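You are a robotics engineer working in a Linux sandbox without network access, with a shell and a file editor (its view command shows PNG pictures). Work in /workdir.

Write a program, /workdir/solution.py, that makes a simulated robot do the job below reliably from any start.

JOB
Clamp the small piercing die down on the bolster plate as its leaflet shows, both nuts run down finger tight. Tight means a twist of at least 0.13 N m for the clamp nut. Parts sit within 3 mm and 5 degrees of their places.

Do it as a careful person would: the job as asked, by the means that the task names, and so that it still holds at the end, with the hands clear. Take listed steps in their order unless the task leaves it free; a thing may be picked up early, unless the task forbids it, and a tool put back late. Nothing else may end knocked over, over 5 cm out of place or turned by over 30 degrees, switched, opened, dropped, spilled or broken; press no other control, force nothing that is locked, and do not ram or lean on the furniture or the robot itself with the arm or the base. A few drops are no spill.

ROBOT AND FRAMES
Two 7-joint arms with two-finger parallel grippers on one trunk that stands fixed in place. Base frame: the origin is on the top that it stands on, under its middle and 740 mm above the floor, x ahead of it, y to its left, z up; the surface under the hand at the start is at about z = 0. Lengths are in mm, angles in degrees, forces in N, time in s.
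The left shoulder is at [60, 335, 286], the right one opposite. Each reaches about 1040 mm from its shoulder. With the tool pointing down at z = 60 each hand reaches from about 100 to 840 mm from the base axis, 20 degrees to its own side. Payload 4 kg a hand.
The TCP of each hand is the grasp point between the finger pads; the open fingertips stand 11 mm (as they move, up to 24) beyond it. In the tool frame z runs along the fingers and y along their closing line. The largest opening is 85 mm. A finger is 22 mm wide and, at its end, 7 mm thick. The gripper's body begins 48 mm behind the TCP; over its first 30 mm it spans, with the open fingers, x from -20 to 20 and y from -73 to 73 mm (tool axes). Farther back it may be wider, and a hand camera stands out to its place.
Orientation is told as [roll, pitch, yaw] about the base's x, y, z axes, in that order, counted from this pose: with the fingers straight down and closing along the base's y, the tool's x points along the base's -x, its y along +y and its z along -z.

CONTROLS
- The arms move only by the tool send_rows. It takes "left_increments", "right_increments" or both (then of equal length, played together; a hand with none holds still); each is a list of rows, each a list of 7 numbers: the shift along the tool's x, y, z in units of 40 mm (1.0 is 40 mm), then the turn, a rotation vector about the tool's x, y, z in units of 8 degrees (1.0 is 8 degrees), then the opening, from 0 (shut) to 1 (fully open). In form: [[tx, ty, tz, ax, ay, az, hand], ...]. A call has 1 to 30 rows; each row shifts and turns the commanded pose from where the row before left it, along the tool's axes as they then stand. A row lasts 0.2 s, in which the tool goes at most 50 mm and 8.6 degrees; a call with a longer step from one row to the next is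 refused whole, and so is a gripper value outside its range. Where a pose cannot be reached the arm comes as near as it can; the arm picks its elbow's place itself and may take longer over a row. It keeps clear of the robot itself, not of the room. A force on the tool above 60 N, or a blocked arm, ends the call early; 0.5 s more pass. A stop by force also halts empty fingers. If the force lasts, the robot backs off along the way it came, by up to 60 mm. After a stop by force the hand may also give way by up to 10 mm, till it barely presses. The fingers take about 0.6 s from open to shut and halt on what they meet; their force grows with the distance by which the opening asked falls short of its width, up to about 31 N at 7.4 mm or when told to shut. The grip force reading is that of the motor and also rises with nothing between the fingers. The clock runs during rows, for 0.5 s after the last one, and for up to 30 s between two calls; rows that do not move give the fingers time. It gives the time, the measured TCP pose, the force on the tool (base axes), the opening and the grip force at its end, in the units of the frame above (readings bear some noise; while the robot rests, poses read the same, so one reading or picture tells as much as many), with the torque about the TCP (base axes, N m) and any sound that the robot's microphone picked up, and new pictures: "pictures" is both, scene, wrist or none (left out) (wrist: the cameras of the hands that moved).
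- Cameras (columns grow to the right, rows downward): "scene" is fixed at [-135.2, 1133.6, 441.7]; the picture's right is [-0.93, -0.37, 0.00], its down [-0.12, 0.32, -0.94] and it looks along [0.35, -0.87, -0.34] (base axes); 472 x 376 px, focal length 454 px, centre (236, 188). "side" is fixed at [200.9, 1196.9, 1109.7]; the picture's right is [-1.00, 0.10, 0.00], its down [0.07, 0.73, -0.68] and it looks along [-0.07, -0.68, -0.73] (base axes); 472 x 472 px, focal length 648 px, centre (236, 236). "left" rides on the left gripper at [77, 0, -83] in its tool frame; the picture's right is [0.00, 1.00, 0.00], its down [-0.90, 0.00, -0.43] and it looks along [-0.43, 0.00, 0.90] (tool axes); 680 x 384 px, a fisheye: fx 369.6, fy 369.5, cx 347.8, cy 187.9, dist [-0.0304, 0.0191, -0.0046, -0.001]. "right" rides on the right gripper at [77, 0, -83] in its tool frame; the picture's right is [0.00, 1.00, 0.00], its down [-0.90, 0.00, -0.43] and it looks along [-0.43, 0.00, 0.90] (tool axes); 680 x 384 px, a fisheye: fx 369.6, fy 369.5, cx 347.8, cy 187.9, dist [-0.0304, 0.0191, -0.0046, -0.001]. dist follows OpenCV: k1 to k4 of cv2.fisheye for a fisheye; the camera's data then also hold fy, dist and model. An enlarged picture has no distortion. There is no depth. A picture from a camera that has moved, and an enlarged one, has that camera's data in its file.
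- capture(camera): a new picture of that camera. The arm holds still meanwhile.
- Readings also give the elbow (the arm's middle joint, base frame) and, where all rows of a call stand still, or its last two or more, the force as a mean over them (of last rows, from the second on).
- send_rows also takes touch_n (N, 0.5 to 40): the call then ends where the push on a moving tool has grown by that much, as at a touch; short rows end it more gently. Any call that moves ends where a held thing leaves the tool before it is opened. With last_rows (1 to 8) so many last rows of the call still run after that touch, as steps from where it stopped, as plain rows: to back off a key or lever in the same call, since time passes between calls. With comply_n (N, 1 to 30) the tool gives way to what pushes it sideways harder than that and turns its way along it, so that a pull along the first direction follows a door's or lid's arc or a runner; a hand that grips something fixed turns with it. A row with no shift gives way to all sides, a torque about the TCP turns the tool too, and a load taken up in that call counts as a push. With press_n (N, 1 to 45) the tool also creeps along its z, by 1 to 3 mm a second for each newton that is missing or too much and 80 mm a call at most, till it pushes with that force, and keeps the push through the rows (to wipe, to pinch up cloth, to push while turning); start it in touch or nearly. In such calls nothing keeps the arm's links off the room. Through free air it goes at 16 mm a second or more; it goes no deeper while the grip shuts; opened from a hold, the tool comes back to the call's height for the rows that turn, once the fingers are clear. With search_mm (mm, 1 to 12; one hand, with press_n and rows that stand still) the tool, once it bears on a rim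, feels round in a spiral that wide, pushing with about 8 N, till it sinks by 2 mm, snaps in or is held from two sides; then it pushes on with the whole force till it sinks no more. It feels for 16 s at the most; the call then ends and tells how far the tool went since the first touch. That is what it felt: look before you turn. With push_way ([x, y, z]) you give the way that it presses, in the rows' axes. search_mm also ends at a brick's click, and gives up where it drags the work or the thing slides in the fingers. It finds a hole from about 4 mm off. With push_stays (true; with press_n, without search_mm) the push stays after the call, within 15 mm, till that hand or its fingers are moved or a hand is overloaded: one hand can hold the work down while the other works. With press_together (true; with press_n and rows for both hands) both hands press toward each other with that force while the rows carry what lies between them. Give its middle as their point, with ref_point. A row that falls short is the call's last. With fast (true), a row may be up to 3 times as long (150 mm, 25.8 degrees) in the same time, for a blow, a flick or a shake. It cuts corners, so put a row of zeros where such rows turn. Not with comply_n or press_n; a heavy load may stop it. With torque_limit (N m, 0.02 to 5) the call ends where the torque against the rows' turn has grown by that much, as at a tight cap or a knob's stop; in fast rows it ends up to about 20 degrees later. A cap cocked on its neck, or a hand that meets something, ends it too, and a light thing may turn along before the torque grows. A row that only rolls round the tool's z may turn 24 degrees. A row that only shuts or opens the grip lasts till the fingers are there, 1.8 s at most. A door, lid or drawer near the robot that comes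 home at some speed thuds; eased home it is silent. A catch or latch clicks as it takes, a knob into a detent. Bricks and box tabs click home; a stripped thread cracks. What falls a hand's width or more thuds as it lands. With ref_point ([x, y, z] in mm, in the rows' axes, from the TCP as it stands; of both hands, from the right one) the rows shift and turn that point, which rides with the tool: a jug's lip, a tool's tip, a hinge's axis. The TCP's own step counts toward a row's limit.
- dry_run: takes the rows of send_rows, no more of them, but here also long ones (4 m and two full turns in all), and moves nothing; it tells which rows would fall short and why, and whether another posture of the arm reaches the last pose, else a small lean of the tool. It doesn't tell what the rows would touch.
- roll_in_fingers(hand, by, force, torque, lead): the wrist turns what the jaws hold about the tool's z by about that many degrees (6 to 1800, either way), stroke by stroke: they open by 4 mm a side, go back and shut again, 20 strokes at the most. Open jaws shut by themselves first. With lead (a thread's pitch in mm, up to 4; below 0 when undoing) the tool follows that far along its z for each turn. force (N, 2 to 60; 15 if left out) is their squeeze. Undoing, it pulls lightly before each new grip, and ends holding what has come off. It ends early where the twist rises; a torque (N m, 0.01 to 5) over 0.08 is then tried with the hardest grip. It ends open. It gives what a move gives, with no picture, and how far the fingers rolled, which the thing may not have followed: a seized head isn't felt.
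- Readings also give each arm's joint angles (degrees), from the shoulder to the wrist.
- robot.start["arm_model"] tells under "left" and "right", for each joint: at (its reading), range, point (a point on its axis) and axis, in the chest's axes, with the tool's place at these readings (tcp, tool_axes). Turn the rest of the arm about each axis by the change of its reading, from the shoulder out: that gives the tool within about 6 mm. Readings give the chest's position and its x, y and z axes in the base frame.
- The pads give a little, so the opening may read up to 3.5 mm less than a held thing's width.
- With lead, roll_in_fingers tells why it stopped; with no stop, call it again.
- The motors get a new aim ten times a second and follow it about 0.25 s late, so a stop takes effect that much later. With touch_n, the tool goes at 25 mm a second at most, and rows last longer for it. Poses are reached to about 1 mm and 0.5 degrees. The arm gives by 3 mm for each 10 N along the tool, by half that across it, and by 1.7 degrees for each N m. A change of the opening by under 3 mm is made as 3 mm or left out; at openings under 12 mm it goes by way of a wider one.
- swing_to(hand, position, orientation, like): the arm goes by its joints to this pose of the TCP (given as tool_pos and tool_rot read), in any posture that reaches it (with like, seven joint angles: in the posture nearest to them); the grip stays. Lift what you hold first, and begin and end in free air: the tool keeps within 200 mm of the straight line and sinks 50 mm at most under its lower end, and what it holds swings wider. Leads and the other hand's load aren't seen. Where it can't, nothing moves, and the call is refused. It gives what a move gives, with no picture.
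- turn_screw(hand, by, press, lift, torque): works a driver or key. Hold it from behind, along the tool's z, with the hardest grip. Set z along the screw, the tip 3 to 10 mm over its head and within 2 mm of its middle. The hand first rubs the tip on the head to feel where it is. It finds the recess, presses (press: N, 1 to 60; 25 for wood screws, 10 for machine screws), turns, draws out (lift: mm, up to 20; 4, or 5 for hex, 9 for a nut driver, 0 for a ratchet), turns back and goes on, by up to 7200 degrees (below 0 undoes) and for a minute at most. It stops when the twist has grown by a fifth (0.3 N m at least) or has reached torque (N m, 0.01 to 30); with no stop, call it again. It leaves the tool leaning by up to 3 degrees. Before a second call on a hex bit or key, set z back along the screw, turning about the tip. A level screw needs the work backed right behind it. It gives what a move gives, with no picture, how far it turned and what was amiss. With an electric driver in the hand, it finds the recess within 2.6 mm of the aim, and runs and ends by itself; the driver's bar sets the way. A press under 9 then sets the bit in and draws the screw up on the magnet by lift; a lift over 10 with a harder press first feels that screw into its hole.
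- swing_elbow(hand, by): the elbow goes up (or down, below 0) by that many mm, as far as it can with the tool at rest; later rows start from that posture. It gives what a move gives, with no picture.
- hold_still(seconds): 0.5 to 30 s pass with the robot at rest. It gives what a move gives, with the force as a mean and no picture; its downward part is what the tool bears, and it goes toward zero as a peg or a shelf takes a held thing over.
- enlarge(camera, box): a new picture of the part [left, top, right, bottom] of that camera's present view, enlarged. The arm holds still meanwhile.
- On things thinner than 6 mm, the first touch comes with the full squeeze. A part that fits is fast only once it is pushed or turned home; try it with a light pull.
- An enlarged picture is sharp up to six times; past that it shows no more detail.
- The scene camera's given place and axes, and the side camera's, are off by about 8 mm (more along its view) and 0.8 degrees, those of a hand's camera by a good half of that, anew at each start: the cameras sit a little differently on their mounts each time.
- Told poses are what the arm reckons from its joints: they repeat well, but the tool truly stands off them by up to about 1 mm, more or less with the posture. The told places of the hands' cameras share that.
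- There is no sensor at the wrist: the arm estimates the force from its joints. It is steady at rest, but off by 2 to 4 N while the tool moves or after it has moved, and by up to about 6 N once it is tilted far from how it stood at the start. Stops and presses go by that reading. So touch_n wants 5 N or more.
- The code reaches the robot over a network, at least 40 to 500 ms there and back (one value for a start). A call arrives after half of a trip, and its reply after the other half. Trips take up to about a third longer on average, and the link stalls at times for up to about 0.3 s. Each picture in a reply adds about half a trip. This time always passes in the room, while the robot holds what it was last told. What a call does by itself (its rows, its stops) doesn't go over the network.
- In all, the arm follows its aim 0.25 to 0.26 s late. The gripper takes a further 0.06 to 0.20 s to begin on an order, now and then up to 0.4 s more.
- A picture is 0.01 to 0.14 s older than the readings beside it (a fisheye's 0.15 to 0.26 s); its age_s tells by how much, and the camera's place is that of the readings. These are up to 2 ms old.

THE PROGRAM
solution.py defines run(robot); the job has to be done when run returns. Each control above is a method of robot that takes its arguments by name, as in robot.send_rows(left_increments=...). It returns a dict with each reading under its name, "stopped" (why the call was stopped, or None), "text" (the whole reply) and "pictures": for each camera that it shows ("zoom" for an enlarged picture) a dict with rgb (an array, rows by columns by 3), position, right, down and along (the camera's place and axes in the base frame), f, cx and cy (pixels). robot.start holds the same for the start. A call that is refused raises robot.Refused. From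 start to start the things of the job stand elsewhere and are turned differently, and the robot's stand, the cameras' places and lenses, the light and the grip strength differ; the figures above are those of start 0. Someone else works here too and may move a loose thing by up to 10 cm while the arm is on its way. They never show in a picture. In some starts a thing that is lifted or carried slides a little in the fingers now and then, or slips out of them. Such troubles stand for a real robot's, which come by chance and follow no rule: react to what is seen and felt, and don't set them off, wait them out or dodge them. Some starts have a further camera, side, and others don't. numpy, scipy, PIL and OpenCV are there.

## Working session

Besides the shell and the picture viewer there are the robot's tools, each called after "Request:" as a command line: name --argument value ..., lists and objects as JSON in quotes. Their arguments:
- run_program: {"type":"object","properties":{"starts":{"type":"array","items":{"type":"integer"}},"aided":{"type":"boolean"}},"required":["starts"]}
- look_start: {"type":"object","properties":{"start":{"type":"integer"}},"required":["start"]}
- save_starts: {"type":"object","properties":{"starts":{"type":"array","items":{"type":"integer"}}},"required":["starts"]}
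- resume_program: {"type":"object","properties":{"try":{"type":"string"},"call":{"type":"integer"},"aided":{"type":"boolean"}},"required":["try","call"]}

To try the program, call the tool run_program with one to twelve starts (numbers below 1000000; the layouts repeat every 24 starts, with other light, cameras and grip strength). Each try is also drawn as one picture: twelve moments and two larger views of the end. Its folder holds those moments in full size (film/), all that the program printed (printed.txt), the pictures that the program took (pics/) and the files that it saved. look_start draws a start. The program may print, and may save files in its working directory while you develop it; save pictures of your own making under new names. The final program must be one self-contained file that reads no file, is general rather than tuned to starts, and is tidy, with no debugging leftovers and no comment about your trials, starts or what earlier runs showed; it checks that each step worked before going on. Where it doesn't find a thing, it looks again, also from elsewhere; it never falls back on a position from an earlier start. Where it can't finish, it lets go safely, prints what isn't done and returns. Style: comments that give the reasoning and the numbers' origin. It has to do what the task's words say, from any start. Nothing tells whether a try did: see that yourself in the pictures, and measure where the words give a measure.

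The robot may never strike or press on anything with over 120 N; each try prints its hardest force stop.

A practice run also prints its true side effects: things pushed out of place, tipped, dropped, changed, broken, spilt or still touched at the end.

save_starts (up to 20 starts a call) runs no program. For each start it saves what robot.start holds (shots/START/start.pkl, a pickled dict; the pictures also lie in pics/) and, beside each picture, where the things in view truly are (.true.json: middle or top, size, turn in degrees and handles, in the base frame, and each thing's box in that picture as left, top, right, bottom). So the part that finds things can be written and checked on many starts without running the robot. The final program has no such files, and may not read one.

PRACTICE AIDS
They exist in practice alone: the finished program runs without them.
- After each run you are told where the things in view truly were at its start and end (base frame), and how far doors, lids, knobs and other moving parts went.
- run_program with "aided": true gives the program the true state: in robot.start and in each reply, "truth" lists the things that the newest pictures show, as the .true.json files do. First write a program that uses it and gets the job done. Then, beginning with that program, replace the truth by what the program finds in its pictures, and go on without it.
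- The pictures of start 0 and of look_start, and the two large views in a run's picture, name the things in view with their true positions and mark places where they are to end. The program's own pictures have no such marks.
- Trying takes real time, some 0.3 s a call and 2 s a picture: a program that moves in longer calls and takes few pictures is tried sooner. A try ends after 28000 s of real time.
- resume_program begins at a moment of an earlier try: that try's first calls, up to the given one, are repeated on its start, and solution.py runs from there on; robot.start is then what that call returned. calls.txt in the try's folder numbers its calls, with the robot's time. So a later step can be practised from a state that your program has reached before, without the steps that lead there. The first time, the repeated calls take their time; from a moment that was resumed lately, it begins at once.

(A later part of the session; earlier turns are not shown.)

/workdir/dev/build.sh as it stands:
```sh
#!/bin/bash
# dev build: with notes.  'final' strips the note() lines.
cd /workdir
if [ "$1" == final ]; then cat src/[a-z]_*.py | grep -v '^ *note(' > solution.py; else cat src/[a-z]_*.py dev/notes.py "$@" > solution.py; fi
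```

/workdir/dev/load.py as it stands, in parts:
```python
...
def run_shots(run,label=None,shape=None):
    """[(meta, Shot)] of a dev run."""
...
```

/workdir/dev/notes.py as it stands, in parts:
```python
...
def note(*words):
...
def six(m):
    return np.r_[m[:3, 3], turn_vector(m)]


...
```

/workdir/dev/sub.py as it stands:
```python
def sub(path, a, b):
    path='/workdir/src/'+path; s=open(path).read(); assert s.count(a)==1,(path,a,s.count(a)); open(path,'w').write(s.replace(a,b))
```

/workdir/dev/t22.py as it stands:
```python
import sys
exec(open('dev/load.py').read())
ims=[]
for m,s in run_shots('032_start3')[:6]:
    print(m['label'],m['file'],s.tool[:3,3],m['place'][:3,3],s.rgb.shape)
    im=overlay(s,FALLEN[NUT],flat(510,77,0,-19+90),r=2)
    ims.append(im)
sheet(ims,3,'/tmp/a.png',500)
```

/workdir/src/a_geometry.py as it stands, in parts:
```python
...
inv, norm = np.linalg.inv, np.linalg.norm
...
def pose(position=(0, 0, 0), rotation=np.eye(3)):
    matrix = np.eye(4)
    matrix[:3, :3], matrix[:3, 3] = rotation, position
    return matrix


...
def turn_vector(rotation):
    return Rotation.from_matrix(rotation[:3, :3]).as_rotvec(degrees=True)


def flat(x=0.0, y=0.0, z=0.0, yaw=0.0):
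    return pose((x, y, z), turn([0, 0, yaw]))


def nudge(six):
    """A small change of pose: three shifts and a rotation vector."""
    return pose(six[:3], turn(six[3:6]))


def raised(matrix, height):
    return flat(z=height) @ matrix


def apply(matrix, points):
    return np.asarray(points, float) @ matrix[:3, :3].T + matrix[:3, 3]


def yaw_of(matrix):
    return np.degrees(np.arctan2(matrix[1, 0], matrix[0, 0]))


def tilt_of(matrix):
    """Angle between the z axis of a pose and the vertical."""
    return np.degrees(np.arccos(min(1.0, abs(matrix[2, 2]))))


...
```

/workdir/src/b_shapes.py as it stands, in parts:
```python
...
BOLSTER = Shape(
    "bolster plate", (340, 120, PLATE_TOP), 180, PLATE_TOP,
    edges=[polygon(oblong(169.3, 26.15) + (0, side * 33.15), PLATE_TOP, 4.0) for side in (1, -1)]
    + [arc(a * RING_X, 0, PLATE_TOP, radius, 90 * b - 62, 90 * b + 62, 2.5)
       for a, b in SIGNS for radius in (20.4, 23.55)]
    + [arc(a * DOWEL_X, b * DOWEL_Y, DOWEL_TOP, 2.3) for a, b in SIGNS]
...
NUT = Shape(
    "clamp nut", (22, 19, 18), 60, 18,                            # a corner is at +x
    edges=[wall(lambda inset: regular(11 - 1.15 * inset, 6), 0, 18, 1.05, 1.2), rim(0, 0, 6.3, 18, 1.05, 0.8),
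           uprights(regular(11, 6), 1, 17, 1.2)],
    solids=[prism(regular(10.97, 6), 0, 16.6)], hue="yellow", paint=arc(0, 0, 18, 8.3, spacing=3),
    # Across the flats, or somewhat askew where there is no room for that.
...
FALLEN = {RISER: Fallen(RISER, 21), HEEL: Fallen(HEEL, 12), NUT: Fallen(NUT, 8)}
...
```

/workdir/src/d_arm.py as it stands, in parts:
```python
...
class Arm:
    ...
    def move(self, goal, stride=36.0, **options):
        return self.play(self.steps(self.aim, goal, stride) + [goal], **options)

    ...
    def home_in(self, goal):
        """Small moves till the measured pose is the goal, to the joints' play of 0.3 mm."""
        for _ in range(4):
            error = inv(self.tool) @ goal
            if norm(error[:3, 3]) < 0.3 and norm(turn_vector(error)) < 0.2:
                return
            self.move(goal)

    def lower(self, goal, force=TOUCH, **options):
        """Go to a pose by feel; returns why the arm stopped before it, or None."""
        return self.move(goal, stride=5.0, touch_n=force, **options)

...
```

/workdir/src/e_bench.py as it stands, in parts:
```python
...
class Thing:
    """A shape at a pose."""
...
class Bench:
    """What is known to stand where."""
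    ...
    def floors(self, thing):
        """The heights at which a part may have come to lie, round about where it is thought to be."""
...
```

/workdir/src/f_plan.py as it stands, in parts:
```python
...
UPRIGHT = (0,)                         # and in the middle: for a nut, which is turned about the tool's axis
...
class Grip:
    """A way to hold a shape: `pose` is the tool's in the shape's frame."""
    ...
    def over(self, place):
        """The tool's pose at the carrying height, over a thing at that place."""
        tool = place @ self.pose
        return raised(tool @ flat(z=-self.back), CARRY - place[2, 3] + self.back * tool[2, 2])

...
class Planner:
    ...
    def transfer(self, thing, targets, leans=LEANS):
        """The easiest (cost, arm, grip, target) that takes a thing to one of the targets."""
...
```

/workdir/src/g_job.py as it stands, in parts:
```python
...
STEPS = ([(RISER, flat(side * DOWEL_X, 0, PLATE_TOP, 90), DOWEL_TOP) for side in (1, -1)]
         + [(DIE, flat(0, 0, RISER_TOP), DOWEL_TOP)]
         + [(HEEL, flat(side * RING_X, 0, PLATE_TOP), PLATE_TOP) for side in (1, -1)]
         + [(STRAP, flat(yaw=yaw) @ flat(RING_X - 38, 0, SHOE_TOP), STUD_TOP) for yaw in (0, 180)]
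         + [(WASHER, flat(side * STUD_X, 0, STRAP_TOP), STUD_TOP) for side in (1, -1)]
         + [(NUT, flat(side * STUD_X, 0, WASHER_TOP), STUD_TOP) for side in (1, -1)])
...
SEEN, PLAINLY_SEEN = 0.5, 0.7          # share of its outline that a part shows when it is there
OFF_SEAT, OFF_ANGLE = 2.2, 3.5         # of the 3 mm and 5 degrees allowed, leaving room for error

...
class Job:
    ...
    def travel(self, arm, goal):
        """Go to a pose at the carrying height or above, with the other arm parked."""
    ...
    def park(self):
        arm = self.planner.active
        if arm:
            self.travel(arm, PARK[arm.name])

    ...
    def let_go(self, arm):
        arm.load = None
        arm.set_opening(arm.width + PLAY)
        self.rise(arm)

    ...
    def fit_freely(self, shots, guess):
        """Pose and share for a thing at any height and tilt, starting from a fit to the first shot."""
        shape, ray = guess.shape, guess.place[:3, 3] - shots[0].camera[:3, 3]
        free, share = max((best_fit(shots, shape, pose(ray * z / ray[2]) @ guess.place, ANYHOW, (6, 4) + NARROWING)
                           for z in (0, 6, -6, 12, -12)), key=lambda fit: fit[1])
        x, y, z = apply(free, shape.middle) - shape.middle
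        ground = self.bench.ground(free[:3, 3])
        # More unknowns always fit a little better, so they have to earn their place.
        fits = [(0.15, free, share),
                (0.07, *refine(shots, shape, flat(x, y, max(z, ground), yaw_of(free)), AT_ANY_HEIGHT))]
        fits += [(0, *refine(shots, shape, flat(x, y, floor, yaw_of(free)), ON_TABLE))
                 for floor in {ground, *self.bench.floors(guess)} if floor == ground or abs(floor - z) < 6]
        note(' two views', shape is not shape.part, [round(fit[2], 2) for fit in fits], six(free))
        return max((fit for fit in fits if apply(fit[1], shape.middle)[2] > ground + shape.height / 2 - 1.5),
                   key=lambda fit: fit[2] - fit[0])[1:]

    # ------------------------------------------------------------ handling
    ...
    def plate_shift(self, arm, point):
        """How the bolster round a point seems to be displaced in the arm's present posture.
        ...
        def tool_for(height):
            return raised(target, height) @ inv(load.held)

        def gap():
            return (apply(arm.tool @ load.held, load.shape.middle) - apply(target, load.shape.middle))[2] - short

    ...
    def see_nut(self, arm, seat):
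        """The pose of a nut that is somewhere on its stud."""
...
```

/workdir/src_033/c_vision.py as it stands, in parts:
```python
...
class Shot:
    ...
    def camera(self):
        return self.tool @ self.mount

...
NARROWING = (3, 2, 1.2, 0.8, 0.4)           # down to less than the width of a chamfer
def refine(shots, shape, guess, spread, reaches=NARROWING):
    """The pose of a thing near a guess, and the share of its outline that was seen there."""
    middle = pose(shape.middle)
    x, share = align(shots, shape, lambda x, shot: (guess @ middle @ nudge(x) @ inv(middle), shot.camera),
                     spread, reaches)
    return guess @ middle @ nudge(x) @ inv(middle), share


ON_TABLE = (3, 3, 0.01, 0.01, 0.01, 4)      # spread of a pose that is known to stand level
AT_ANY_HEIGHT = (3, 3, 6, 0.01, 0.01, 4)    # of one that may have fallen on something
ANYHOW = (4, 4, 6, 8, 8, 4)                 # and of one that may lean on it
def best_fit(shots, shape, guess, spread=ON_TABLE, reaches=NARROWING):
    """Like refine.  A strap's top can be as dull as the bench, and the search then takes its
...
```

```bash
cd /workdir && sed -n 290,540p src/g_job.py; cat dev/notes.py dev/sum.py
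```

```text
        def tool_for(height):
            return raised(target, height) @ inv(load.held)

        def gap():
            return (apply(arm.tool @ load.held, load.shape.middle) - apply(target, load.shape.middle))[2] - short

        hover = max(posts, short) + HOVER
        self.rise(arm)
        self.travel(arm, tool_for(CARRY - apply(place, load.shape.corners)[:, 2].min()))
        for _ in range(3):
            arm.move(tool_for(hover), stride=15.0)
            self.check_hold(arm)
            if self.bench.bolster.covers(place[:3, 3]):
                target = self.plate_shift(arm, place[:3, 3]) @ place
            arm.home_in(tool_for(hover))
            arm.lower(tool_for(short if load.grip.drop else short - 3))
            note(' put', bool(arm.reply['stopped']), gap(), six(inv(target) @ arm.tool @ load.held), arm.reading('force'))
            if gap() > DOWN_WITHIN:
                self.check_hold(arm)
            if gap() > DOWN_WITHIN and posts:
                if gap() + short > posts - 5:
                    arm.feel_for_hole()
                else:
                    # On the posts, but binding: firmer, and giving way to them.
                    arm.lower(tool_for(short - 3), 2.5 * TOUCH, comply_n=4.0)
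                note(' pushed', arm.reply['stopped'], gap(), arm.reading('force'))
            if gap() < DOWN_WITHIN:
                arm.move(arm.tool)       # take the push off
                load.thing.shape, load.thing.place = load.shape, target
                return
        raise Trouble(f"the {load.shape.name} stops {gap():.0f} mm above its place")

    def slide(self, arm, place):
        """Shift the load to a place near by without lifting it, for something may lie on it."""
        target = arm.load.thing.place = self.plate_shift(arm, place[:3, 3]) @ place
        goal = target @ inv(arm.load.held)
        arm.lower(raised(goal, arm.tool[2, 3] - goal[2, 3]))
        note(' slid', arm.reply['stopped'], six(inv(target) @ arm.tool @ arm.load.held))

    def set_aside(self, arm):
        """Set the load down at a free spot."""
        self.rise(arm)
        thing, grip = arm.load.thing, arm.load.grip
        spheres = np.vstack([self.bench.spheres(without=thing), self.planner.parked_other(arm)])
        for place in itertools.chain(*self.planner.free_spots(thing)):
            if self.planner.effort(arm, grip.release(place), grip, spheres) < 3:
                self.put(arm, place, short=grip.drop)
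                return
        raise Trouble(f"there is no free spot for the {thing.shape.name}")

    def off_seat(self, arm, thing):
        """What a picture shows to be amiss with a part that should be at its place, or None."""
        shot = self.close_look(arm, thing, 15)
        seat = self.plate_shift(arm, thing.place[:3, 3]) @ thing.place
        place, share = refine([shot], thing.shape, seat, ON_TABLE)
        angle = abs(yaw_of(inv(seat) @ place)) if thing.shape.period else 0
        note(' check', thing.shape.name, share, six(inv(seat) @ place))
        note('shot', 'check', shot, thing.shape, seat)
        if share < SEEN:
            return f"the {thing.shape.name} is not seen at its place"
        if apart(place, seat) > OFF_SEAT or angle > OFF_ANGLE:
            return f"the {thing.shape.name} is {apart(place, seat):.1f} mm and {angle:.0f} degrees off"
        return None

    # ------------------------------------------------------------ nuts

    def see_nut(self, arm, seat):
        """The pose of a nut that is somewhere on its stud."""
        shot = arm.look(apply(seat, (0, 0, 16)), 28).behind(self.bench.screens(without=self.thing))
        fits = [refine([shot], NUT, seat @ flat(0, 0, z, yaw), (0.4, 0.4, 2, 0.01, 0.01, 8))
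                for z in range(0, 16, 3) for yaw in (0, 20, 40)]
        place, share = max(fits, key=lambda fit: fit[1])
        note(' nut', share, six(inv(seat) @ place))
        note('shot', 'nut', shot, NUT, seat)
        if share < SEEN:
            raise Trouble("the clamp nut is not seen on its stud")
        return flat(*seat[:2, 3], max(place[2, 3], seat[2, 3]), yaw_of(place))

    def roll(self, arm, by):
        """Turn the nut (clockwise from above if positive); whether the twist asked was reached."""
        arm.load = None
        stopped = arm.act(self.robot.roll_in_fingers, hand=arm.name, by=by, lead=float(np.sign(by) * PITCH), torque=TWIST)
        arm.opening = arm.width
        note(' roll', by, arm.reply.get('fingers rolled'), arm.reply['stopped'], arm.tool[:3, 3], arm.width, arm.reading('force'))
        return "rose to the torque" in (stopped or "")

    def run_down(self, arm, seat):
        """Turn a nut that is held on the end of its stud till it is tight on the washer."""
        tight = self.roll(arm, 360)      # the first turn, while it is still held square
        for _ in range(10):
            nut = self.see_nut(arm, seat)
            gap = nut[2, 3] - seat[2, 3]
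            if tight and gap > 2.5:
                # Stiff before it is down: it is crossed on the thread, so back off and start anew.
                self.roll(arm, -360)
                arm.set_opening(NUT.size[1] + PLAY)
                tight = False
                continue
            # The fingers go on the stud's axis, square to the flats and clear of the washer.
            grips = [nut @ Grip(NUT, direction, NUT.size[1], tip=4.5).pose for direction in range(30, 390, 60)]
            goal = min(grips, key=lambda goal: norm(turn_vector(inv(arm.aim) @ goal)))
            arm.lower(goal)
            arm.home_in(goal)
            # A nut that was tight and does not budge at a second try is done.
            was_tight, tight = tight, self.roll(arm, int(min(1800, 360 * gap / PITCH + 360)))
            if was_tight and tight:
                return
        raise Trouble("the clamp nut does not run down")

    # ------------------------------------------------------------ the steps of the leaflet

    def choose(self, part, seat):
        """The thing, arm, grip and target of the next move, and whether that target is the seat."""
        things = sorted((thing for thing in self.bench.loose if thing.shape.part is part),
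                        key=lambda thing: apart(thing.place, seat))
        # One that lies on the bolster is in the way, so it goes first; next comes one that has fallen over.
        things = ([thing for thing in things if self.bench.bolster.covers(thing.place[:3, 3])][:1]
                  or [thing for thing in things if thing.shape is not part][:1] or things)
        standing = things[0].shape is part
        if standing:
            targets, leans = alike(part, seat), UPRIGHT if part is NUT else LEANS
            targets = [target for target in targets if nearly_at(things[0], target)] or targets
        else:
            targets, leans = sum(self.planner.free_spots(things[0])[:4], []), RIGHTING
        # The leaflet is a loose card, so a part that has rolled against it can still be reached.
        for brush, planner in itertools.product((0, 12), (self.planner.transfer, self.planner.by_way_of_bench)):
            self.bench.brush = brush
            plans = [(*planner(thing, targets, leans), thing) for thing in things]
            cost, arm, grip, target, thing = min(plans, key=lambda plan: plan[0])
            if arm:
                note('PLAN', part.name, arm.name, planner.__name__, brush, cost, grip.width, grip.lean, grip.askew, grip.drop, thing.place[:3, 3], target[:3, 3])
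                return thing, arm, grip, target, standing and planner == self.planner.transfer
        for thing in things:
            thing.doubtful = True        # perhaps it does not lie as it seemed to
            self.bench.lose(thing)
        raise Trouble(f"neither arm can get at the {part.name}")

    def move_part(self, number):
        """Take the part of a step to its seat, or else to a spot where it can be gripped better."""
        part, seat, posts = STEPS[number]
        seat, seen = self.bench.bolster.place @ seat, None
        for _ in range(5):
            thing, arm, grip, target, direct = self.choose(part, seat)
            self.thing, arm.opening = thing, grip.opening
            with self.planner.trying(arm, thing.place @ grip.pose):
                self.travel(arm, grip.over(thing.place))
            if seen == (arm, thing):
                break
            if not self.spot(arm, thing):
                self.bench.lose(thing)
                raise Trouble(f"the {part.name} is not where it was")
            seen = arm, thing
        else:
            raise Trouble(f"no way to take the {part.name} holds good on a close look")
        self.take_hold(arm, thing, grip)
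        if not direct:
            self.put(arm, target, short=grip.drop)
        elif nearly_at(thing, target):
            self.slide(arm, target)
        else:
            self.put(arm, target, max(0.0, posts - seat[2, 3]), ON_PILOT - WASHER_TOP if part is NUT else grip.drop)
        if direct and part is NUT:
            self.run_down(arm, thing.place)
        self.let_go(arm)
        if direct:
            thing.place = target
            amiss = part is not NUT and self.off_seat(arm, thing)
            if amiss:
                raise Trouble(amiss)
            self.bench.loose.remove(thing)
            self.bench.mounted[number] = thing
        self.thing = None

    def inspect(self):
        """Look at the heel blocks and straps that no nut holds yet; any that has shifted counts as loose."""
        nuts = [thing.place for thing in self.bench.mounted.values() if thing.shape is NUT]
        for number, thing in list(self.bench.mounted.items()):
            free = thing.shape in (HEEL, STRAP) and all(apart(thing.place, nut) > STUD_X for nut in nuts)
            arm = free and self.go_to_see(thing)
            amiss = arm and self.off_seat(arm, thing)
            if amiss:
                print(f"To be set right: {amiss}.")
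                self.bench.loose.append(self.bench.mounted.pop(number))
                thing.doubtful = True
                self.look_up(thing)

    def free_hand(self):
        """Set down whatever the working hand holds, and lift the hand clear."""
        arm = self.planner.active
        if arm is None:
            return
        with contextlib.suppress(Trouble):
            if arm.load:
                self.set_aside(arm)
                arm.load = None
        with contextlib.suppress(Trouble):
            if arm.load:
                arm.lower(raised(arm.aim, -arm.aim[2, 3]))
        with contextlib.suppress(Trouble):
            self.let_go(arm)

    def to_do(self):
        return [number for number in range(len(STEPS)) if number not in self.bench.mounted]

    def mount_all(self):
        """Go through the steps in their order, taking up again whatever has gone wrong."""
        tries, shaken = collections.Counter(), False
        while self.to_do():
            number = self.to_do()[0]
            tries[number] += 1
            if tries[number] > 12:
                raise Trouble(f"the {STEPS[number][0].name} won't go on")
            try:
                if self.thing in self.bench.loose:
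                    self.look_up(self.thing)
                # After a mishap, and before a nut makes things fast.
                if shaken or STEPS[number][0] is NUT:
                    self.inspect()
                if not self.restock():
                    break
                self.move_part(self.to_do()[0])
                shaken = False
            except Trouble as trouble:
                print(f"Trying again: {trouble}.")
                note('TROUBLE', trouble, self.planner.active.reply['time_s'], self.planner.active.tool[:3, 3], self.planner.active.reply['stopped'], truth(self, STEPS[number][0]))
                self.free_hand()
                shaken = True
        if self.to_do():
            raise Trouble(f"a {self.bench.missing()[0].name} is nowhere to be seen")


def run(robot):
    job = Job(robot)
    try:
        job.get_bearings()
        job.mount_all()
    except Trouble as trouble:
        print(f"Giving up: {trouble}.")
        job.free_hand()
    with contextlib.suppress(Trouble):
        job.park()
    if job.to_do():
        print(f"Not done: {', '.join(STEPS[number][0].name for number in job.to_do())}.")
    else:
        print("The die is clamped: all parts are at their places and both nuts are tight.")
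    note('END', final_truth(job))


SHOTS = []


def note(*words):
    if isinstance(words[0], str) and words[0] == 'shot':
        import pickle
        shot = words[2]
        SHOTS.append(dict(label=words[1], f=shot.focal, centre=shot.centre, tool=shot.tool, mount=shot.mount, screens=shot.screens,
                          sum=int(shot.rgb[::7, ::7].astype(np.int64).sum()), shape=words[3].name, place=words[4]))
        pickle.dump(SHOTS, open('shots.pkl', 'wb'))
        return
    np.set_printoptions(suppress=True, linewidth=200)
    with open('notes.txt', 'a') as f:
        print(*[np.round(w, 2) if isinstance(w, (float, np.ndarray)) else w for w in words], file=f)


def six(m):
    return np.r_[m[:3, 3], turn_vector(m)]


def truth(job, shape):
    reply = job.robot.capture(camera=job.planner.active.name)
    return [{k: v for k, v in t.items() if k not in ('name', 'box', 'size')} for t in reply.get('truth', []) if shape.name == t['name']]


def final_truth(job):
    seen = {}
    for camera in ('scene', 'left', 'right'):
        for t in job.robot.capture(camera=camera).get('truth', []):
            if t['name'] in [p.name for p in PARTS]:
                seen[tuple(t['centre'])] = (t['name'].split()[1], *map(int, t['centre']), int(t['yaw']), t.get('tilt'))
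    return sorted(seen.values())
import sys,glob,re
# short summary of runs: dev/sum.py 025
for d in sorted(glob.glob(f'/workdir/runs/{sys.argv[1]}_start*'),key=lambda d:int(d.split('start')[-1])):
    L=open(d+'/notes.txt').read().split('\n')+open(d+'/printed.txt').read().split('\n')[-3:]
    print('==',d.split('/')[-1], len([l for l in L if l.startswith(' held')]),'lifts')
    for i,l in enumerate(L):
        if l.startswith(('TROUBLE','FAULT','END','Giving',' slid','Not done','The die','Traceback',' pushed',' two views')) or 'Error' in l: print('  ',i,l[:330])
        m=re.match(r'( held| plate| check \D+| nut) ?([\d.]+) ',l)
        if m and float(m[2])<0.62: print('   low',i,l[:120])
        if l.startswith(' in hand'):
            v=re.findall(r'\[(.*?)\]',l); sh=max(map(float,v[0].split(','))); x=list(map(float,v[1].split()))
            if sh<0.62 or max(map(abs,x[:3]))>1.5 or max(map(abs,x[3:]))>2: print('  ',i,l[:120])
```

```bash
cd /workdir && cp -r src src_037 && python3 - <<'EOF'
exec(open('dev/sub.py').read())
sub('g_job.py','''        shape, ray = guess.shape, guess.place[:3, 3] - shots[0].camera[:3, 3]
        free, share = max((best_fit(shots, shape, pose(ray * z / ray[2]) @ guess.place, ANYHOW, (6, 4) + NARROWING)
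                           for z in (0, 6, -6, 12, -12)), key=lambda fit: fit[1])
        x, y, z = apply(free, shape.middle) - shape.middle
        ground = self.bench.ground(free[:3, 3])
        # More unknowns always fit a little better, so they have to earn their place.
        fits = [(0.15, free, share),
                (0.07, *refine(shots, shape, flat(x, y, max(z, ground), yaw_of(free)), AT_ANY_HEIGHT))]
        fits += [(0, *refine(shots, shape, flat(x, y, floor, yaw_of(free)), ON_TABLE))
                 for floor in {ground, *self.bench.floors(guess)} if floor == ground or abs(floor - z) < 6]
        note(' two views', shape is not shape.part, [round(fit[2], 2) for fit in fits], six(free))
        return max((fit for fit in fits if apply(fit[1], shape.middle)[2] > ground + shape.height / 2 - 1.5),
                   key=lambda fit: fit[2] - fit[0])[1:]
''','''        shape, ground = guess.shape, self.bench.ground
        ray = apply(guess.place, (0, 0, shape.level)) - shots[0].camera[:3, 3]

        def fit_at(rise, spread):
            return best_fit(shots, shape, pose(ray * rise / ray[2]) @ guess.place, spread, (6, 4) + NARROWING)

        free, share = max((fit_at(rise, ANYHOW) for rise in (0, 6, -6, 12, -12)), key=lambda fit: fit[1])
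        x, y, z = apply(free, shape.middle) - shape.middle
        # More unknowns always fit a little better, so they have to earn their place.
        fits = [(0.15, free, share),
                (0.07, *refine(shots, shape, flat(x, y, max(z, ground(free[:3, 3])), yaw_of(free)), AT_ANY_HEIGHT))]
        for floor in self.bench.floors(guess):
            fits.append((0, *fit_at(floor - guess.place[2, 3], ON_TABLE)))
            if abs(floor - z) < 6:
                fits.append((0, *refine(shots, shape, flat(x, y, floor, yaw_of(free)), ON_TABLE)))
        note(' two views', shape is not shape.part, [round(fit[2], 2) for fit in fits], six(free))
        fits = [fit for fit in fits if apply(fit[1], shape.middle)[2] - shape.height / 2 > ground(fit[1][:3, 3]) - 1.5]
        return max(fits, key=lambda fit: fit[2] - fit[0], default=(0, guess.place, 0.0))[1:]
''')
sub('g_job.py','OFF_SEAT, OFF_ANGLE = 2.2, 3.5','OFF_SEAT, OFF_ANGLE = 2.0, 3.5')
sub('g_job.py','''                arm.move(arm.tool)       # take the push off
''','''                arm.move(arm.tool)       # take the push off
                if not posts:            # and, where nothing guides the part, the drift on the way down
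                    arm.home_in(tool_for(short + gap()))
                note(' set', six(inv(target) @ arm.tool @ load.held))
''')
EOF
cat dev/load.py; ls dev; ls runs | tail -20; cat > dev/retight.py <<'EOF'


def final_truth(job, old=final_truth):
    # dev only: go back to the first nut and see whether it is still tight
    try:
        number = 9
        thing = job.bench.mounted[number]
        seat = job.bench.bolster.place @ STEPS[number][1]
        job.thing = thing
        cost, arm, grip, target = job.planner.transfer(thing, [thing.place], UPRIGHT)
        arm.opening = 29
        job.travel(arm, grip.over(thing.place))
        seat = job.plate_shift(arm, seat[:3, 3]) @ seat
        arm.move(raised(seat @ grip.pose, 30))
        nut = job.see_nut(arm, seat)
        grips = [nut @ Grip(NUT, direction, NUT.size[1], tip=4.5).pose for direction in range(30, 390, 60)]
        goal = min(grips, key=lambda goal: norm(turn_vector(inv(arm.aim) @ goal)))
        arm.move(raised(goal, 30)); arm.home_in(raised(goal, 30))
        arm.lower(goal); arm.home_in(goal)
        nut = job.see_nut(arm, seat)
        r = job.robot.roll_in_fingers(hand=arm.name, by=200, lead=1.75, torque=0.16)
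        arm.reply = r; arm.aim = arm.tool; arm.opening = arm.width
        nut2 = job.see_nut(arm, seat)
        note('RETIGHT', r.get('fingers rolled'), r['stopped'], yaw_of(nut), yaw_of(nut2), nut[2, 3], nut2[2, 3])
        job.let_go(arm); job.park()
    except Exception as e:
        note('RETIGHT failed', repr(e))
    return old(job)
EOF
```

```text
import pickle,glob,json,time,sys
sys.path.insert(0,"/workdir")
for f in sorted(glob.glob('/workdir/src/[a-z]_*.py')): exec(compile(open(f).read(),f,'exec'))
np.set_printoptions(precision=2,suppress=True,linewidth=200)
def overlay(shot,shape,place,im=None,col=(0,255,0),r=1):
    if im is None: im=shot.rgb.astype(np.uint8).copy()
    e=shape.outline(apply(inv(place),shot.camera[:3,3])); P=apply(place,e[:,:3]); P=P[~hidden(P,shot.camera[:3,3],shot.screens,.6)]
    for u,v in shot.pixels(apply(inv(shot.camera),P)):
        if abs(u)<3000 and abs(v)<3000: cv2.circle(im,(int(round(u)),int(round(v))),r,col,-1)
    return im
def saved_shot(path,mount=CAMERA,width=85):
    j=json.load(open(path.replace('.png','.json'))); j['rgb']=cv2.imread(path)[...,::-1]
    R=Rotation.from_matrix(np.array([j['right'],j['down'],j['along']]).T@CAMERA[:3,:3].T).as_matrix()
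    return Shot(j,pose(np.array(j['position'])-R@CAMERA[:3,3],R),mount,[box_solid(b) for b in hand_boxes(width)[:6]])
def crop(shot,im,point,r,size=500):
    c=shot.pixels(apply(inv(shot.camera),point)); h=r/shot.grain(point); k=size/(2*h)
    return cv2.warpAffine(im,np.array([[k,0,size/2-k*c[0]],[0,k,size/2-k*c[1]]]),(size,size),flags=cv2.INTER_CUBIC)
exec(open("/workdir/dev/notes.py").read())
SHAPES={s.name:s for s in (BOLSTER,RISER,DIE,HEEL,STRAP,WASHER,NUT)}
def run_shots(run,label=None,shape=None):
    """[(meta, Shot)] of a dev run."""
    d=f'/workdir/runs/{run}'; metas=pickle.load(open(d+'/shots.pkl','rb')); files=sorted(glob.glob(d+'/pics/*zoom.json')); js=[json.load(open(f)) for f in files]; out=[]; k=0
    for m in metas:
        if (label and m['label'] not in label) or (shape and shape not in m['shape']): continue
        for f,j in zip(files,js):
            if abs(j['f']-m['f'])<0.2 and norm(np.array(j['position'])-(m['tool']@CAMERA)[:3,3])<3:
                rgb=cv2.imread(f.replace('.json','.png'))[...,::-1]
                if int(rgb[::7,::7].astype(np.int64).sum())==m['sum']:
                    s=Shot(dict(rgb=rgb,f=m['f'],cx=m['centre'][0]+.5,cy=m['centre'][1]+.5),m['tool'],m['mount'],[]); s.screens=m['screens']
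                    m=dict(m,file=f.replace('.json','.png'),shape=SHAPES[m['shape']]); out.append((m,s)); break
    return out
def sheet(ims,cols,out,w=480):
    ims=[cv2.resize(i,(w,int(w*i.shape[0]/i.shape[1])),interpolation=cv2.INTER_AREA) for i in ims]; h=max(i.shape[0] for i in ims)
    S=np.zeros((h*((len(ims)-1)//cols+1),w*cols,3),np.uint8)
    for k,i in enumerate(ims): S[h*(k//cols):h*(k//cols)+i.shape[0],w*(k%cols):w*(k%cols+1)]=i
    cv2.imwrite(out,S[...,::-1])
base.py
build.sh
c14.py
e1.py
e2.py
e3.py
e4.py
e5.py
e6.py
e7.py
faults.py
geo.py
geo_b.py
geo_p.py
load.py
mkresume.py
mont.py
notes.py
resume.py
sub.py
sum.py
t.py
t1.py
t10.py
t11.py
t12.py
t13.py
t14.py
t15.py
t16.py
t17.py
t18.py
t19.py
t2.py
t20.py
t21.py
t22.py
t23.py
t24.py
t25.py
t26.py
t3.py
t4.py
t5.py
t6.py
t7.py
t8.py
t9.py
tri.py
026_start18
027_start18
028_start12
028_start14
028_start18
028_start3
028_start4
028_start5
029_start12
030_start12
031_start3
032_start3
033_start3
034_start6
034_start8
035_start6
036_start6
037_start10
037_start11
037_start9
```

```bash
cd /workdir && cat dev/t26.py | head -40; grep -h -c 'two views' runs/037_start*/notes.txt; grep -n -B2 -A3 'two views' runs/037_start9/notes.txt | cut -c1-220 | head -50
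```

```text
exec(open('dev/t22.py').read().split("if __name__=='__main__':\n  ims")[0])
for run in sorted(glob.glob('runs/028*')+glob.glob('runs/025*')):
    try: shots,M=survey_shots(run)
    except Exception as e: print(run,e); continue
    L=true_leaflet(int(run.split('start')[1])); left=[Shot.behind(s,[]) for s in shots[:3]]
    for s in left: s.mount=CAMERA
    print(run,six(inv(L)@find_leaflet(shots))[[0,1,4,5]],six(inv(L)@find_leaflet(left))[[0,1,4,5]],flush=True)
8
19
16
14-stock clamp nut False 1.84 [146.69  77.46  -0.  ] 7.65
15-spot piercing die False [0] [0.81, 0.39, 0.38] [0.8]
16: two views False [0.76, 0.75, 0.76] [194.11 385.69  -0.23  -0.15  -0.09 104.53]
17-PLAN riser block left transfer 0 0.0 68 0 0 0.0 [461.68 225.98  -0.  ] [346.22 256.29  24.05]
18-spot riser block False [np.float64(-0.00018267707669750166)] [0.95, 0.42, 0.4] [0.88, 0.49, 0.51]
19-spot riser block True [np.float64(-0.00018267707669750166)] [0.73, 0.53, 0.45] [0.38, 0.21, 0.09]
--
25-spot riser block False [0] [0.37, 0.36, 0.35] [0.15, 0.37, 0.18]
26-spot riser block True [0] [0.92, 0.63, 0.45] [0.91, 0.15, 0.17]
27: two views False [0.31, 0.27, 0.27] [441.31 211.9   17.32   7.26   3.67  88.99]
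28: two views True [0.78, 0.69, 0.84] [440.32 213.98  -1.01   2.16  -2.72  88.05]
29-PLAN riser block left by_way_of_bench 0 1.53 68.0 0 0 0.0 [440.68 213.31   0.  ] [260. -60.   0.]
30-spot riser block False [np.float64(0.0001414960517873709)] [0.37, 0.35, 0.35] [0.19]
31-spot riser block True [np.float64(0.0001414960517873709)] [0.89, 0.51, 0.4] [0.98, 0.16, 0.44]
--
37-spot riser block False [0] [0.37, 0.32, 0.31] [0.34]
38-spot riser block True [0] [0.96, 0.42, 0.39] [0.54, 0.41, 0.37]
39: two views False [0.42, 0.3, 0.3] [261.37 -87.27  -7.61   4.51  -0.45  98.1 ]
40: two views True [0.7, 0.72, 0.73] [259.4  -87.82  -2.84   4.93   2.47  98.07]
41-PLAN riser block left transfer 0 1.52 68.0 -45 0 2.65 [261.59 -87.9   -0.  ] [200. -80.   0.]
42-spot riser block False [np.float64(-0.00015923109486237763)] [0.32, 0.29, 0.24] []
43-spot riser block True [np.float64(-0.00015923109486237763)] [0.92, 0.48, 0.47] [0.96, 0.08, 0.14]
--
58-spot riser block False [0] [0.98, 0.43, 0.42] [0.55, 0.23, 0.25]
59-spot riser block True [0] [0.8, 0.39, 0.34] [0.63, 0.55]
60: two views False [0.73, 0.74, 0.75] [190.83 -90.31  -0.87   0.24  -0.18 105.01]
61: two views True [0.54, 0.48, 0.43] [190.08 -90.61   3.22   5.08   8.57 105.01]
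62-PLAN riser block left transfer 0 0.0 68 0 0 0.0 [312.53 627.39  -0.  ] [346.22 256.29  24.05]
63-spot riser block False [np.float64(-5.432179477615762e-05)] [0.97, 0.42, 0.38] [0.89, 0.49, 0.52]
64-spot riser block True [np.float64(-5.432179477615762e-05)] [0.71, 0.48, 0.34] [0.35, 0.26]
--
106-spot heel block False [0] [0.99, 0.54, 0.22] [0.96]
107-spot heel block True [0] [0.38, 0.38, 0.3] [0.33]
108: two views False [0.97, 0.96, 0.94] [436.73 484.24   0.53   0.03  -0.11   0.01]
109: two views True [0.29, 0.28, 0.29] [431.83 481.4   -2.68   1.9    0.2   17.52]
110-PLAN heel block left transfer 0 0.0 36 0 0 0.0 [436.65 484.15   0.  ] [346.11 360.29  24.17]
111-spot heel block False [np.float64(0.0003947526431105075)] [0.99, 0.51, 0.09] [0.95]
112-spot heel block True [np.float64(0.0003947526431105075)] [0.38, 0.35, 0.15] [0.37]
--
119-spot heel block False [0] [0.99, 0.52, 0.2] [0.94]
120-spot heel block True [0] [0.39, 0.36, 0.28] [0.34, 0.33]
121: two views False [0.95, 0.95, 0.95] [436.   484.55   0.12  -0.02  -0.03   0.01]
122: two views True [0.31, 0.3, 0.3] [446.28 493.78   2.02   0.65   0.18  35.65]
123-PLAN heel block left transfer 0 0.0 36 0 0 0.0 [435.97 484.54   0.  ] [346.11 360.29  24.17]
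124-spot heel block False [np.float64(0.00012324955926956704)] [0.99, 0.51, 0.06] [0.96]
125-spot heel block True [np.float64(0.00012324955926956704)] [0.39, 0.34, 0.18] [0.36]
--
144-spot heel block False [0] [0.99, 0.52, 0.19] [0.94]
145-spot heel block True [0] [0.41, 0.35, 0.22] [0.3, 0.28]
146: two views False [0.95, 0.95, 0.97] [530.49 493.52   0.45   0.21  -0.05   0.  ]
```

```bash
cd /workdir && cat > dev/t27.py <<'EOF'
exec(open('dev/load.py').read())
import re,types
def note(*a): pass
old={}; old.update(globals()); exec(open('src_037/g_job.py').read(),old)
for run in sys.argv[1:]:
    L=open(f'runs/{run}/notes.txt').read()
    cal=[l for l in L.split('\n') if l.startswith('calibrate')][-1]
    b=list(map(float,re.findall(r'\[(.*?)\]',cal)[1].split()))
    bench=Bench(); bench.bolster=Thing(BOLSTER,nudge(np.array(b)))
    job=types.SimpleNamespace(bench=bench)
    S=run_shots(run,('spot','spot2'))
    for (m1,s1),(m2,s2) in zip(S,S[1:]):
        if m2['label']!='spot2': continue
        part=m2['shape']
        sh=max([part]+([FALLEN[part]] if part in FALLEN else []),key=lambda s:refine([s1],s,m2['place'],ON_TABLE)[1])
        t=time.time(); a=old['Job'].fit_freely(job,[s1,s2],Thing(sh,m2['place'])); t1=time.time(); n=Job.fit_freely(job,[s1,s2],Thing(sh,m2['place']))
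        d=norm(a[0][:3,3]-n[0][:3,3])
        if d>0.5 or n[1]<0.7: print(run,part.name,sh is not part,'old',round(a[1],2),a[0][:3,3],round(tilt_of(a[0])),'new',round(n[1],2),n[0][:3,3],round(tilt_of(n[0])),round(t1-t,1),round(time.time()-t1,1),flush=True)
EOF
timeout 550 python3 dev/t27.py 037_start9 037_start10 037_start11 034_start8
```

```text
037_start9 riser block True old 0.73 [261.59 -87.9   -0.  ] 0 new 0.82 [261.7  -88.62  -0.  ] 0 0.9 0.9
037_start9 riser block True old 0.43 [192.13 -89.64   0.  ] 0 new 0.48 [188.07 -90.77   0.  ] 0 0.9 1.0
037_start9 clamp nut False old 0.52 [274.87 134.88   0.  ] 0 new 0.68 [275.1  135.79  -0.15] 0 0.8 1.0
037_start11 riser block False old 0.63 [189.48 418.15  -0.  ] 0 new 0.63 [189.48 418.15  -0.  ] 0 0.9 1.1
037_start11 hairpin strap False old 0.68 [366.86 -80.9    0.86] 0 new 0.68 [366.69 -80.59   0.  ] 0 10.2 12.1
037_start11 hairpin strap False old 0.58 [367.55 -79.81   0.  ] 0 new 0.64 [367.81 -79.91  -0.  ] 0 9.0 9.4
```

```bash
cd /workdir && dev/build.sh dev/retight.py && python3 -c "import ast;ast.parse(open('solution.py').read())"
```

```text
(no output)
```

Request:
run_program --starts '[13,15,20,21,22]' --aided true

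```text
start 13: the program ran to its end; ended at 1588 s after 699 calls; force stops 0; side effects: none; picture: runs/038_start13/film.png
truly, at the start (base frame, mm): piercing die middle [346.0, 534.0, 15.0], turned 155.0 degrees; riser block middle [223.0, 313.0, 13.0], turned -30.0 degrees; heel block middle [181.0, 387.0, 19.0], turned -154.0 degrees; hairpin strap middle [161.0, 78.0, 6.0], turned -110.0 degrees; clamp washer middle [304.0, 0.0, 15.0], turned -66.0 degrees; riser block middle [468.0, 560.0, 13.0], turned 137.0 degrees; heel block middle [397.0, 432.0, 19.0], turned -43.0 degrees; hairpin strap middle [482.0, -44.0, 6.0], turned -173.0 degrees; clamp washer middle [326.0, -50.0, 15.0], turned -66.0 degrees; clamp nut middle [196.0, 168.0, 9.0], turned -95.0 degrees; clamp nut middle [238.0, 149.0, 9.0], turned -58.0 degrees; clamping leaflet middle [586.0, 241.0, 133.0], turned -92.0 degrees; washer rest middle [315.0, -25.0, 6.0], turned -66.0 degrees
truly, at the end (base frame, mm): piercing die middle [346.0, 220.0, 65.0], turned 90.0 degrees; riser block middle [346.0, 257.0, 37.0], turned 90.0 degrees; heel block middle [345.0, 80.0, 43.0], turned 177.0 degrees; hairpin strap middle [346.0, 119.0, 68.0], turned -90.0 degrees; clamp washer middle [345.0, 302.0, 77.0], turned 20.0 degrees; riser block middle [346.0, 184.0, 37.0], turned -90.0 degrees; heel block middle [346.0, 360.0, 43.0], turned 137.0 degrees; hairpin strap middle [346.0, 322.0, 68.0], turned 90.0 degrees; clamp washer middle [346.0, 138.0, 77.0], turned 30.0 degrees; clamp nut middle [346.0, 138.0, 89.0], turned 49.0 degrees; clamp nut middle [346.0, 302.0, 89.0], turned 108.0 degrees; die insert middle [226.0, -745.0, 7.0], turned 90.0 degrees; die insert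 middle [226.0, -315.0, 7.0], turned -90.0 degrees; trial blank middle [331.0, -255.0, 40.0], turned -90.0 degrees; stripper bar middle [361.0, -790.0, 5.0], turned 0.0 degrees; die leaflet middle [630.0, -530.0, 133.0], turned -90.0 degrees
The die is clamped: all parts are at their places and both nuts are tight.

start 15: the program ran to its end; ended at 1595 s after 771 calls; force stops 0; side effects: none; picture: runs/038_start15/film.png
truly, at the start (base frame, mm): piercing die middle [159.0, 437.0, 15.0], turned 85.0 degrees; riser block middle [244.0, 355.0, 13.0], turned -163.0 degrees; heel block middle [413.0, 450.0, 19.0], turned -96.0 degrees; hairpin strap middle [369.0, -71.0, 6.0], turned 77.0 degrees; clamp washer middle [188.0, 40.0, 15.0], turned -124.0 degrees; riser block middle [450.0, 240.0, 13.0], turned 6.0 degrees; heel block middle [454.0, 352.0, 19.0], turned -63.0 degrees; hairpin strap middle [505.0, -45.0, 6.0], turned -151.0 degrees; clamp washer middle [158.0, -4.0, 15.0], turned -124.0 degrees; clamp nut middle [297.0, -63.0, 9.0], turned 160.0 degrees; clamp nut middle [173.0, 213.0, 9.0], turned -137.0 degrees; light switch rocker middle [734.0, 500.0, 503.0], turned to 7.0 degrees (shut -7.0, open 7.0); washer rest middle [173.0, 18.0, 6.0], turned -124.0 degrees; clamping leaflet middle [626.0, 233.0, 133.0], turned -90.0 degrees; trial blank middle [331.0, -255.0, 40.0], turned -90.0 degrees; blank stand middle [346.0, -255.0, 20.0], turned -90.0 degrees
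truly, at the end (base frame, mm): piercing die middle [346.0, 221.0, 65.0], turned 90.0 degrees; riser block middle [346.0, 184.0, 37.0], turned -90.0 degrees; heel block middle [346.0, 80.0, 43.0], turned 55.0 degrees; hairpin strap middle [346.0, 322.0, 68.0], turned 90.0 degrees; clamp washer middle [346.0, 138.0, 77.0], turned -67.0 degrees; riser block middle [346.0, 256.0, 37.0], turned 90.0 degrees; heel block middle [346.0, 361.0, 43.0], turned 117.0 degrees; hairpin strap middle [346.0, 118.0, 68.0], turned -90.0 degrees; clamp washer middle [346.0, 302.0, 77.0], turned -36.0 degrees; clamp nut middle [346.0, 302.0, 89.0], turned -134.0 degrees; clamp nut middle [346.0, 138.0, 89.0], turned -76.0 degrees; die insert middle [226.0, -745.0, 7.0], turned 90.0 degrees; die insert middle [226.0, -315.0, 7.0], turned -90.0 degrees; trial blank middle [331.0, -255.0, 40.0], turned -90.0 degrees; stripper bar middle [361.0, -790.0, 5.0], turned 0.0 degrees; die leaflet middle [630.0, -530.0, 133.0], turned -90.0 degrees
truly, parts that move: light switch rocker turns from -7 (shut) to 7 (open) degrees: 7 at the start, 7 to 7 on the way, 7 at the end
Trying again: the clamp washer has slipped out of the fingers.
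Trying again: the fingers shut to 0 mm at the clamp washer.
The die is clamped: all parts are at their places and both nuts are tight.

start 20: the program ran to its end; ended at 1345 s after 668 calls; force stops 0; side effects: none; picture: runs/038_start20/film.png
truly, at the start (base frame, mm): piercing die middle [270.0, 431.0, 15.0], turned 82.0 degrees; riser block middle [584.0, 471.0, 13.0], turned 180.0 degrees; heel block middle [444.0, 103.0, 19.0], turned 73.0 degrees; hairpin strap middle [163.0, -116.0, 6.0], turned 151.0 degrees; clamp washer middle [440.0, -116.0, 15.0], turned -125.0 degrees; riser block middle [227.0, 311.0, 13.0], turned -177.0 degrees; heel block middle [426.0, 473.0, 19.0], turned 82.0 degrees; hairpin strap middle [544.0, -137.0, 6.0], turned 52.0 degrees; clamp washer middle [409.0, -160.0, 15.0], turned -125.0 degrees; clamp nut middle [193.0, 179.0, 9.0], turned -33.0 degrees; clamp nut middle [153.0, 126.0, 9.0], turned 140.0 degrees; washer rest middle [425.0, -138.0, 6.0], turned -125.0 degrees; clamping leaflet middle [607.0, 205.0, 133.0], turned -85.0 degrees; trial blank middle [331.0, -305.0, 40.0], turned -90.0 degrees
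truly, at the end (base frame, mm): piercing die middle [346.0, 170.0, 65.0], turned 90.0 degrees; riser block middle [346.0, 134.0, 37.0], turned 90.0 degrees; heel block middle [346.0, 29.0, 43.0], turned 163.0 degrees; hairpin strap middle [347.0, 272.0, 68.0], turned 90.0 degrees; clamp washer middle [346.0, 252.0, 77.0], turned -36.0 degrees; riser block middle [346.0, 206.0, 37.0], turned -90.0 degrees; heel block middle [346.0, 310.0, 43.0], turned -98.0 degrees; hairpin strap middle [347.0, 67.0, 68.0], turned -90.0 degrees; clamp washer middle [345.0, 88.0, 77.0], turned -27.0 degrees; clamp nut middle [346.0, 252.0, 89.0], turned 104.0 degrees; clamp nut middle [346.0, 88.0, 89.0], turned -79.0 degrees; die insert middle [226.0, -365.0, 7.0], turned -90.0 degrees; trial blank middle [331.0, -305.0, 40.0], turned -90.0 degrees; blank stand middle [346.0, -305.0, 20.0], turned -90.0 degrees; die insert middle [226.0, -285.0, 7.0], turned 90.0 degrees; die insert middle [226.0, -795.0, 7.0], turned 90.0 degrees
The die is clamped: all parts are at their places and both nuts are tight.

start 21: the program ran to its end; ended at 1302 s after 634 calls; force stops 0; side effects: none; picture: runs/038_start21/film.png
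truly, at the start (base frame, mm): piercing die middle [171.0, 438.0, 15.0], turned -20.0 degrees; riser block middle [226.0, 218.0, 13.0], turned -14.0 degrees; heel block middle [410.0, 379.0, 19.0], turned 143.0 degrees; hairpin strap middle [172.0, 90.0, 6.0], turned 113.0 degrees; clamp washer middle [197.0, -46.0, 15.0], turned -89.0 degrees; riser block middle [481.0, 552.0, 13.0], turned 8.0 degrees; heel block middle [536.0, 444.0, 19.0], turned 80.0 degrees; hairpin strap middle [454.0, -103.0, 6.0], turned -157.0 degrees; clamp washer middle [198.0, -100.0, 15.0], turned -89.0 degrees; clamp nut middle [443.0, 257.0, 9.0], turned 70.0 degrees; clamp nut middle [123.0, -82.0, 9.0], turned 51.0 degrees; clamping leaflet middle [611.0, 195.0, 133.0], turned -91.0 degrees; washer rest middle [197.0, -73.0, 6.0], turned -89.0 degrees
truly, at the end (base frame, mm): piercing die middle [346.0, 169.0, 65.0], turned -90.0 degrees; riser block middle [346.0, 134.0, 37.0], turned -90.0 degrees; heel block middle [346.0, 310.0, 43.0], turned -37.0 degrees; hairpin strap middle [347.0, 68.0, 68.0], turned -90.0 degrees; clamp washer middle [346.0, 87.0, 77.0], turned 2.0 degrees; riser block middle [346.0, 206.0, 37.0], turned -90.0 degrees; heel block middle [347.0, 30.0, 43.0], turned -130.0 degrees; hairpin strap middle [346.0, 272.0, 68.0], turned 90.0 degrees; clamp washer middle [345.0, 252.0, 77.0], turned 122.0 degrees; clamp nut middle [346.0, 252.0, 89.0], turned 102.0 degrees; clamp nut middle [346.0, 88.0, 89.0], turned 105.0 degrees; die insert middle [226.0, -365.0, 7.0], turned -90.0 degrees; trial blank middle [331.0, -305.0, 40.0], turned -90.0 degrees; blank stand middle [346.0, -305.0, 20.0], turned -90.0 degrees; die insert middle [226.0, -285.0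, 7.0], turned 90.0 degrees; die insert middle [226.0, -795.0, 7.0], turned 90.0 degrees
The die is clamped: all parts are at their places and both nuts are tight.

start 22: the program ran to its end; ended at 1362 s after 662 calls; force stops 0; side effects: none; picture: runs/038_start22/film.png
truly, at the start (base frame, mm): piercing die middle [182.0, 447.0, 15.0], turned 171.0 degrees; riser block middle [344.0, 542.0, 13.0], turned -49.0 degrees; heel block middle [225.0, 349.0, 19.0], turned 74.0 degrees; hairpin strap middle [111.0, -170.0, 6.0], turned -16.0 degrees; clamp washer middle [202.0, 89.0, 15.0], turned -77.0 degrees; riser block middle [591.0, 529.0, 13.0], turned 93.0 degrees; heel block middle [438.0, 507.0, 19.0], turned -131.0 degrees; hairpin strap middle [379.0, -83.0, 6.0], turned -74.0 degrees; clamp washer middle [214.0, 36.0, 15.0], turned -77.0 degrees; clamp nut middle [449.0, 251.0, 9.0], turned -64.0 degrees; clamp nut middle [502.0, -65.0, 9.0], turned -13.0 degrees; clamping leaflet middle [598.0, 189.0, 133.0], turned -90.0 degrees; washer rest middle [208.0, 63.0, 6.0], turned -77.0 degrees; side gauge middle [509.0, -240.0, 4.0], turned 0.0 degrees; trial blank middle [331.0, -255.0, 40.0], turned -90.0 degrees; blank stand middle [346.0, -255.0, 20.0], turned -90.0 degrees
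truly, at the end (base frame, mm): piercing die middle [345.0, 220.0, 65.0], turned 90.0 degrees; riser block middle [346.0, 256.0, 37.0], turned 90.0 degrees; heel block middle [346.0, 80.0, 43.0], turned 14.0 degrees; hairpin strap middle [347.0, 118.0, 68.0], turned -90.0 degrees; clamp washer middle [346.0, 138.0, 77.0], turned 76.0 degrees; riser block middle [346.0, 184.0, 37.0], turned -90.0 degrees; heel block middle [346.0, 360.0, 43.0], turned 48.0 degrees; hairpin strap middle [346.0, 322.0, 68.0], turned 90.0 degrees; clamp washer middle [346.0, 301.0, 77.0], turned 122.0 degrees; clamp nut middle [346.0, 302.0, 89.0], turned -15.0 degrees; clamp nut middle [346.0, 138.0, 89.0], turned 42.0 degrees; die insert middle [226.0, -745.0, 7.0], turned 90.0 degrees; die insert middle [226.0, -315.0, 7.0], turned -90.0 degrees; trial blank middle [331.0, -255.0, 40.0], turned -90.0 degrees; stripper bar middle [361.0, -790.0, 5.0], turned 0.0 degrees; die leaflet middle [630.0, -530.0, 133.0], turned -90.0 degrees
The die is clamped: all parts are at their places and both nuts are tight.
```

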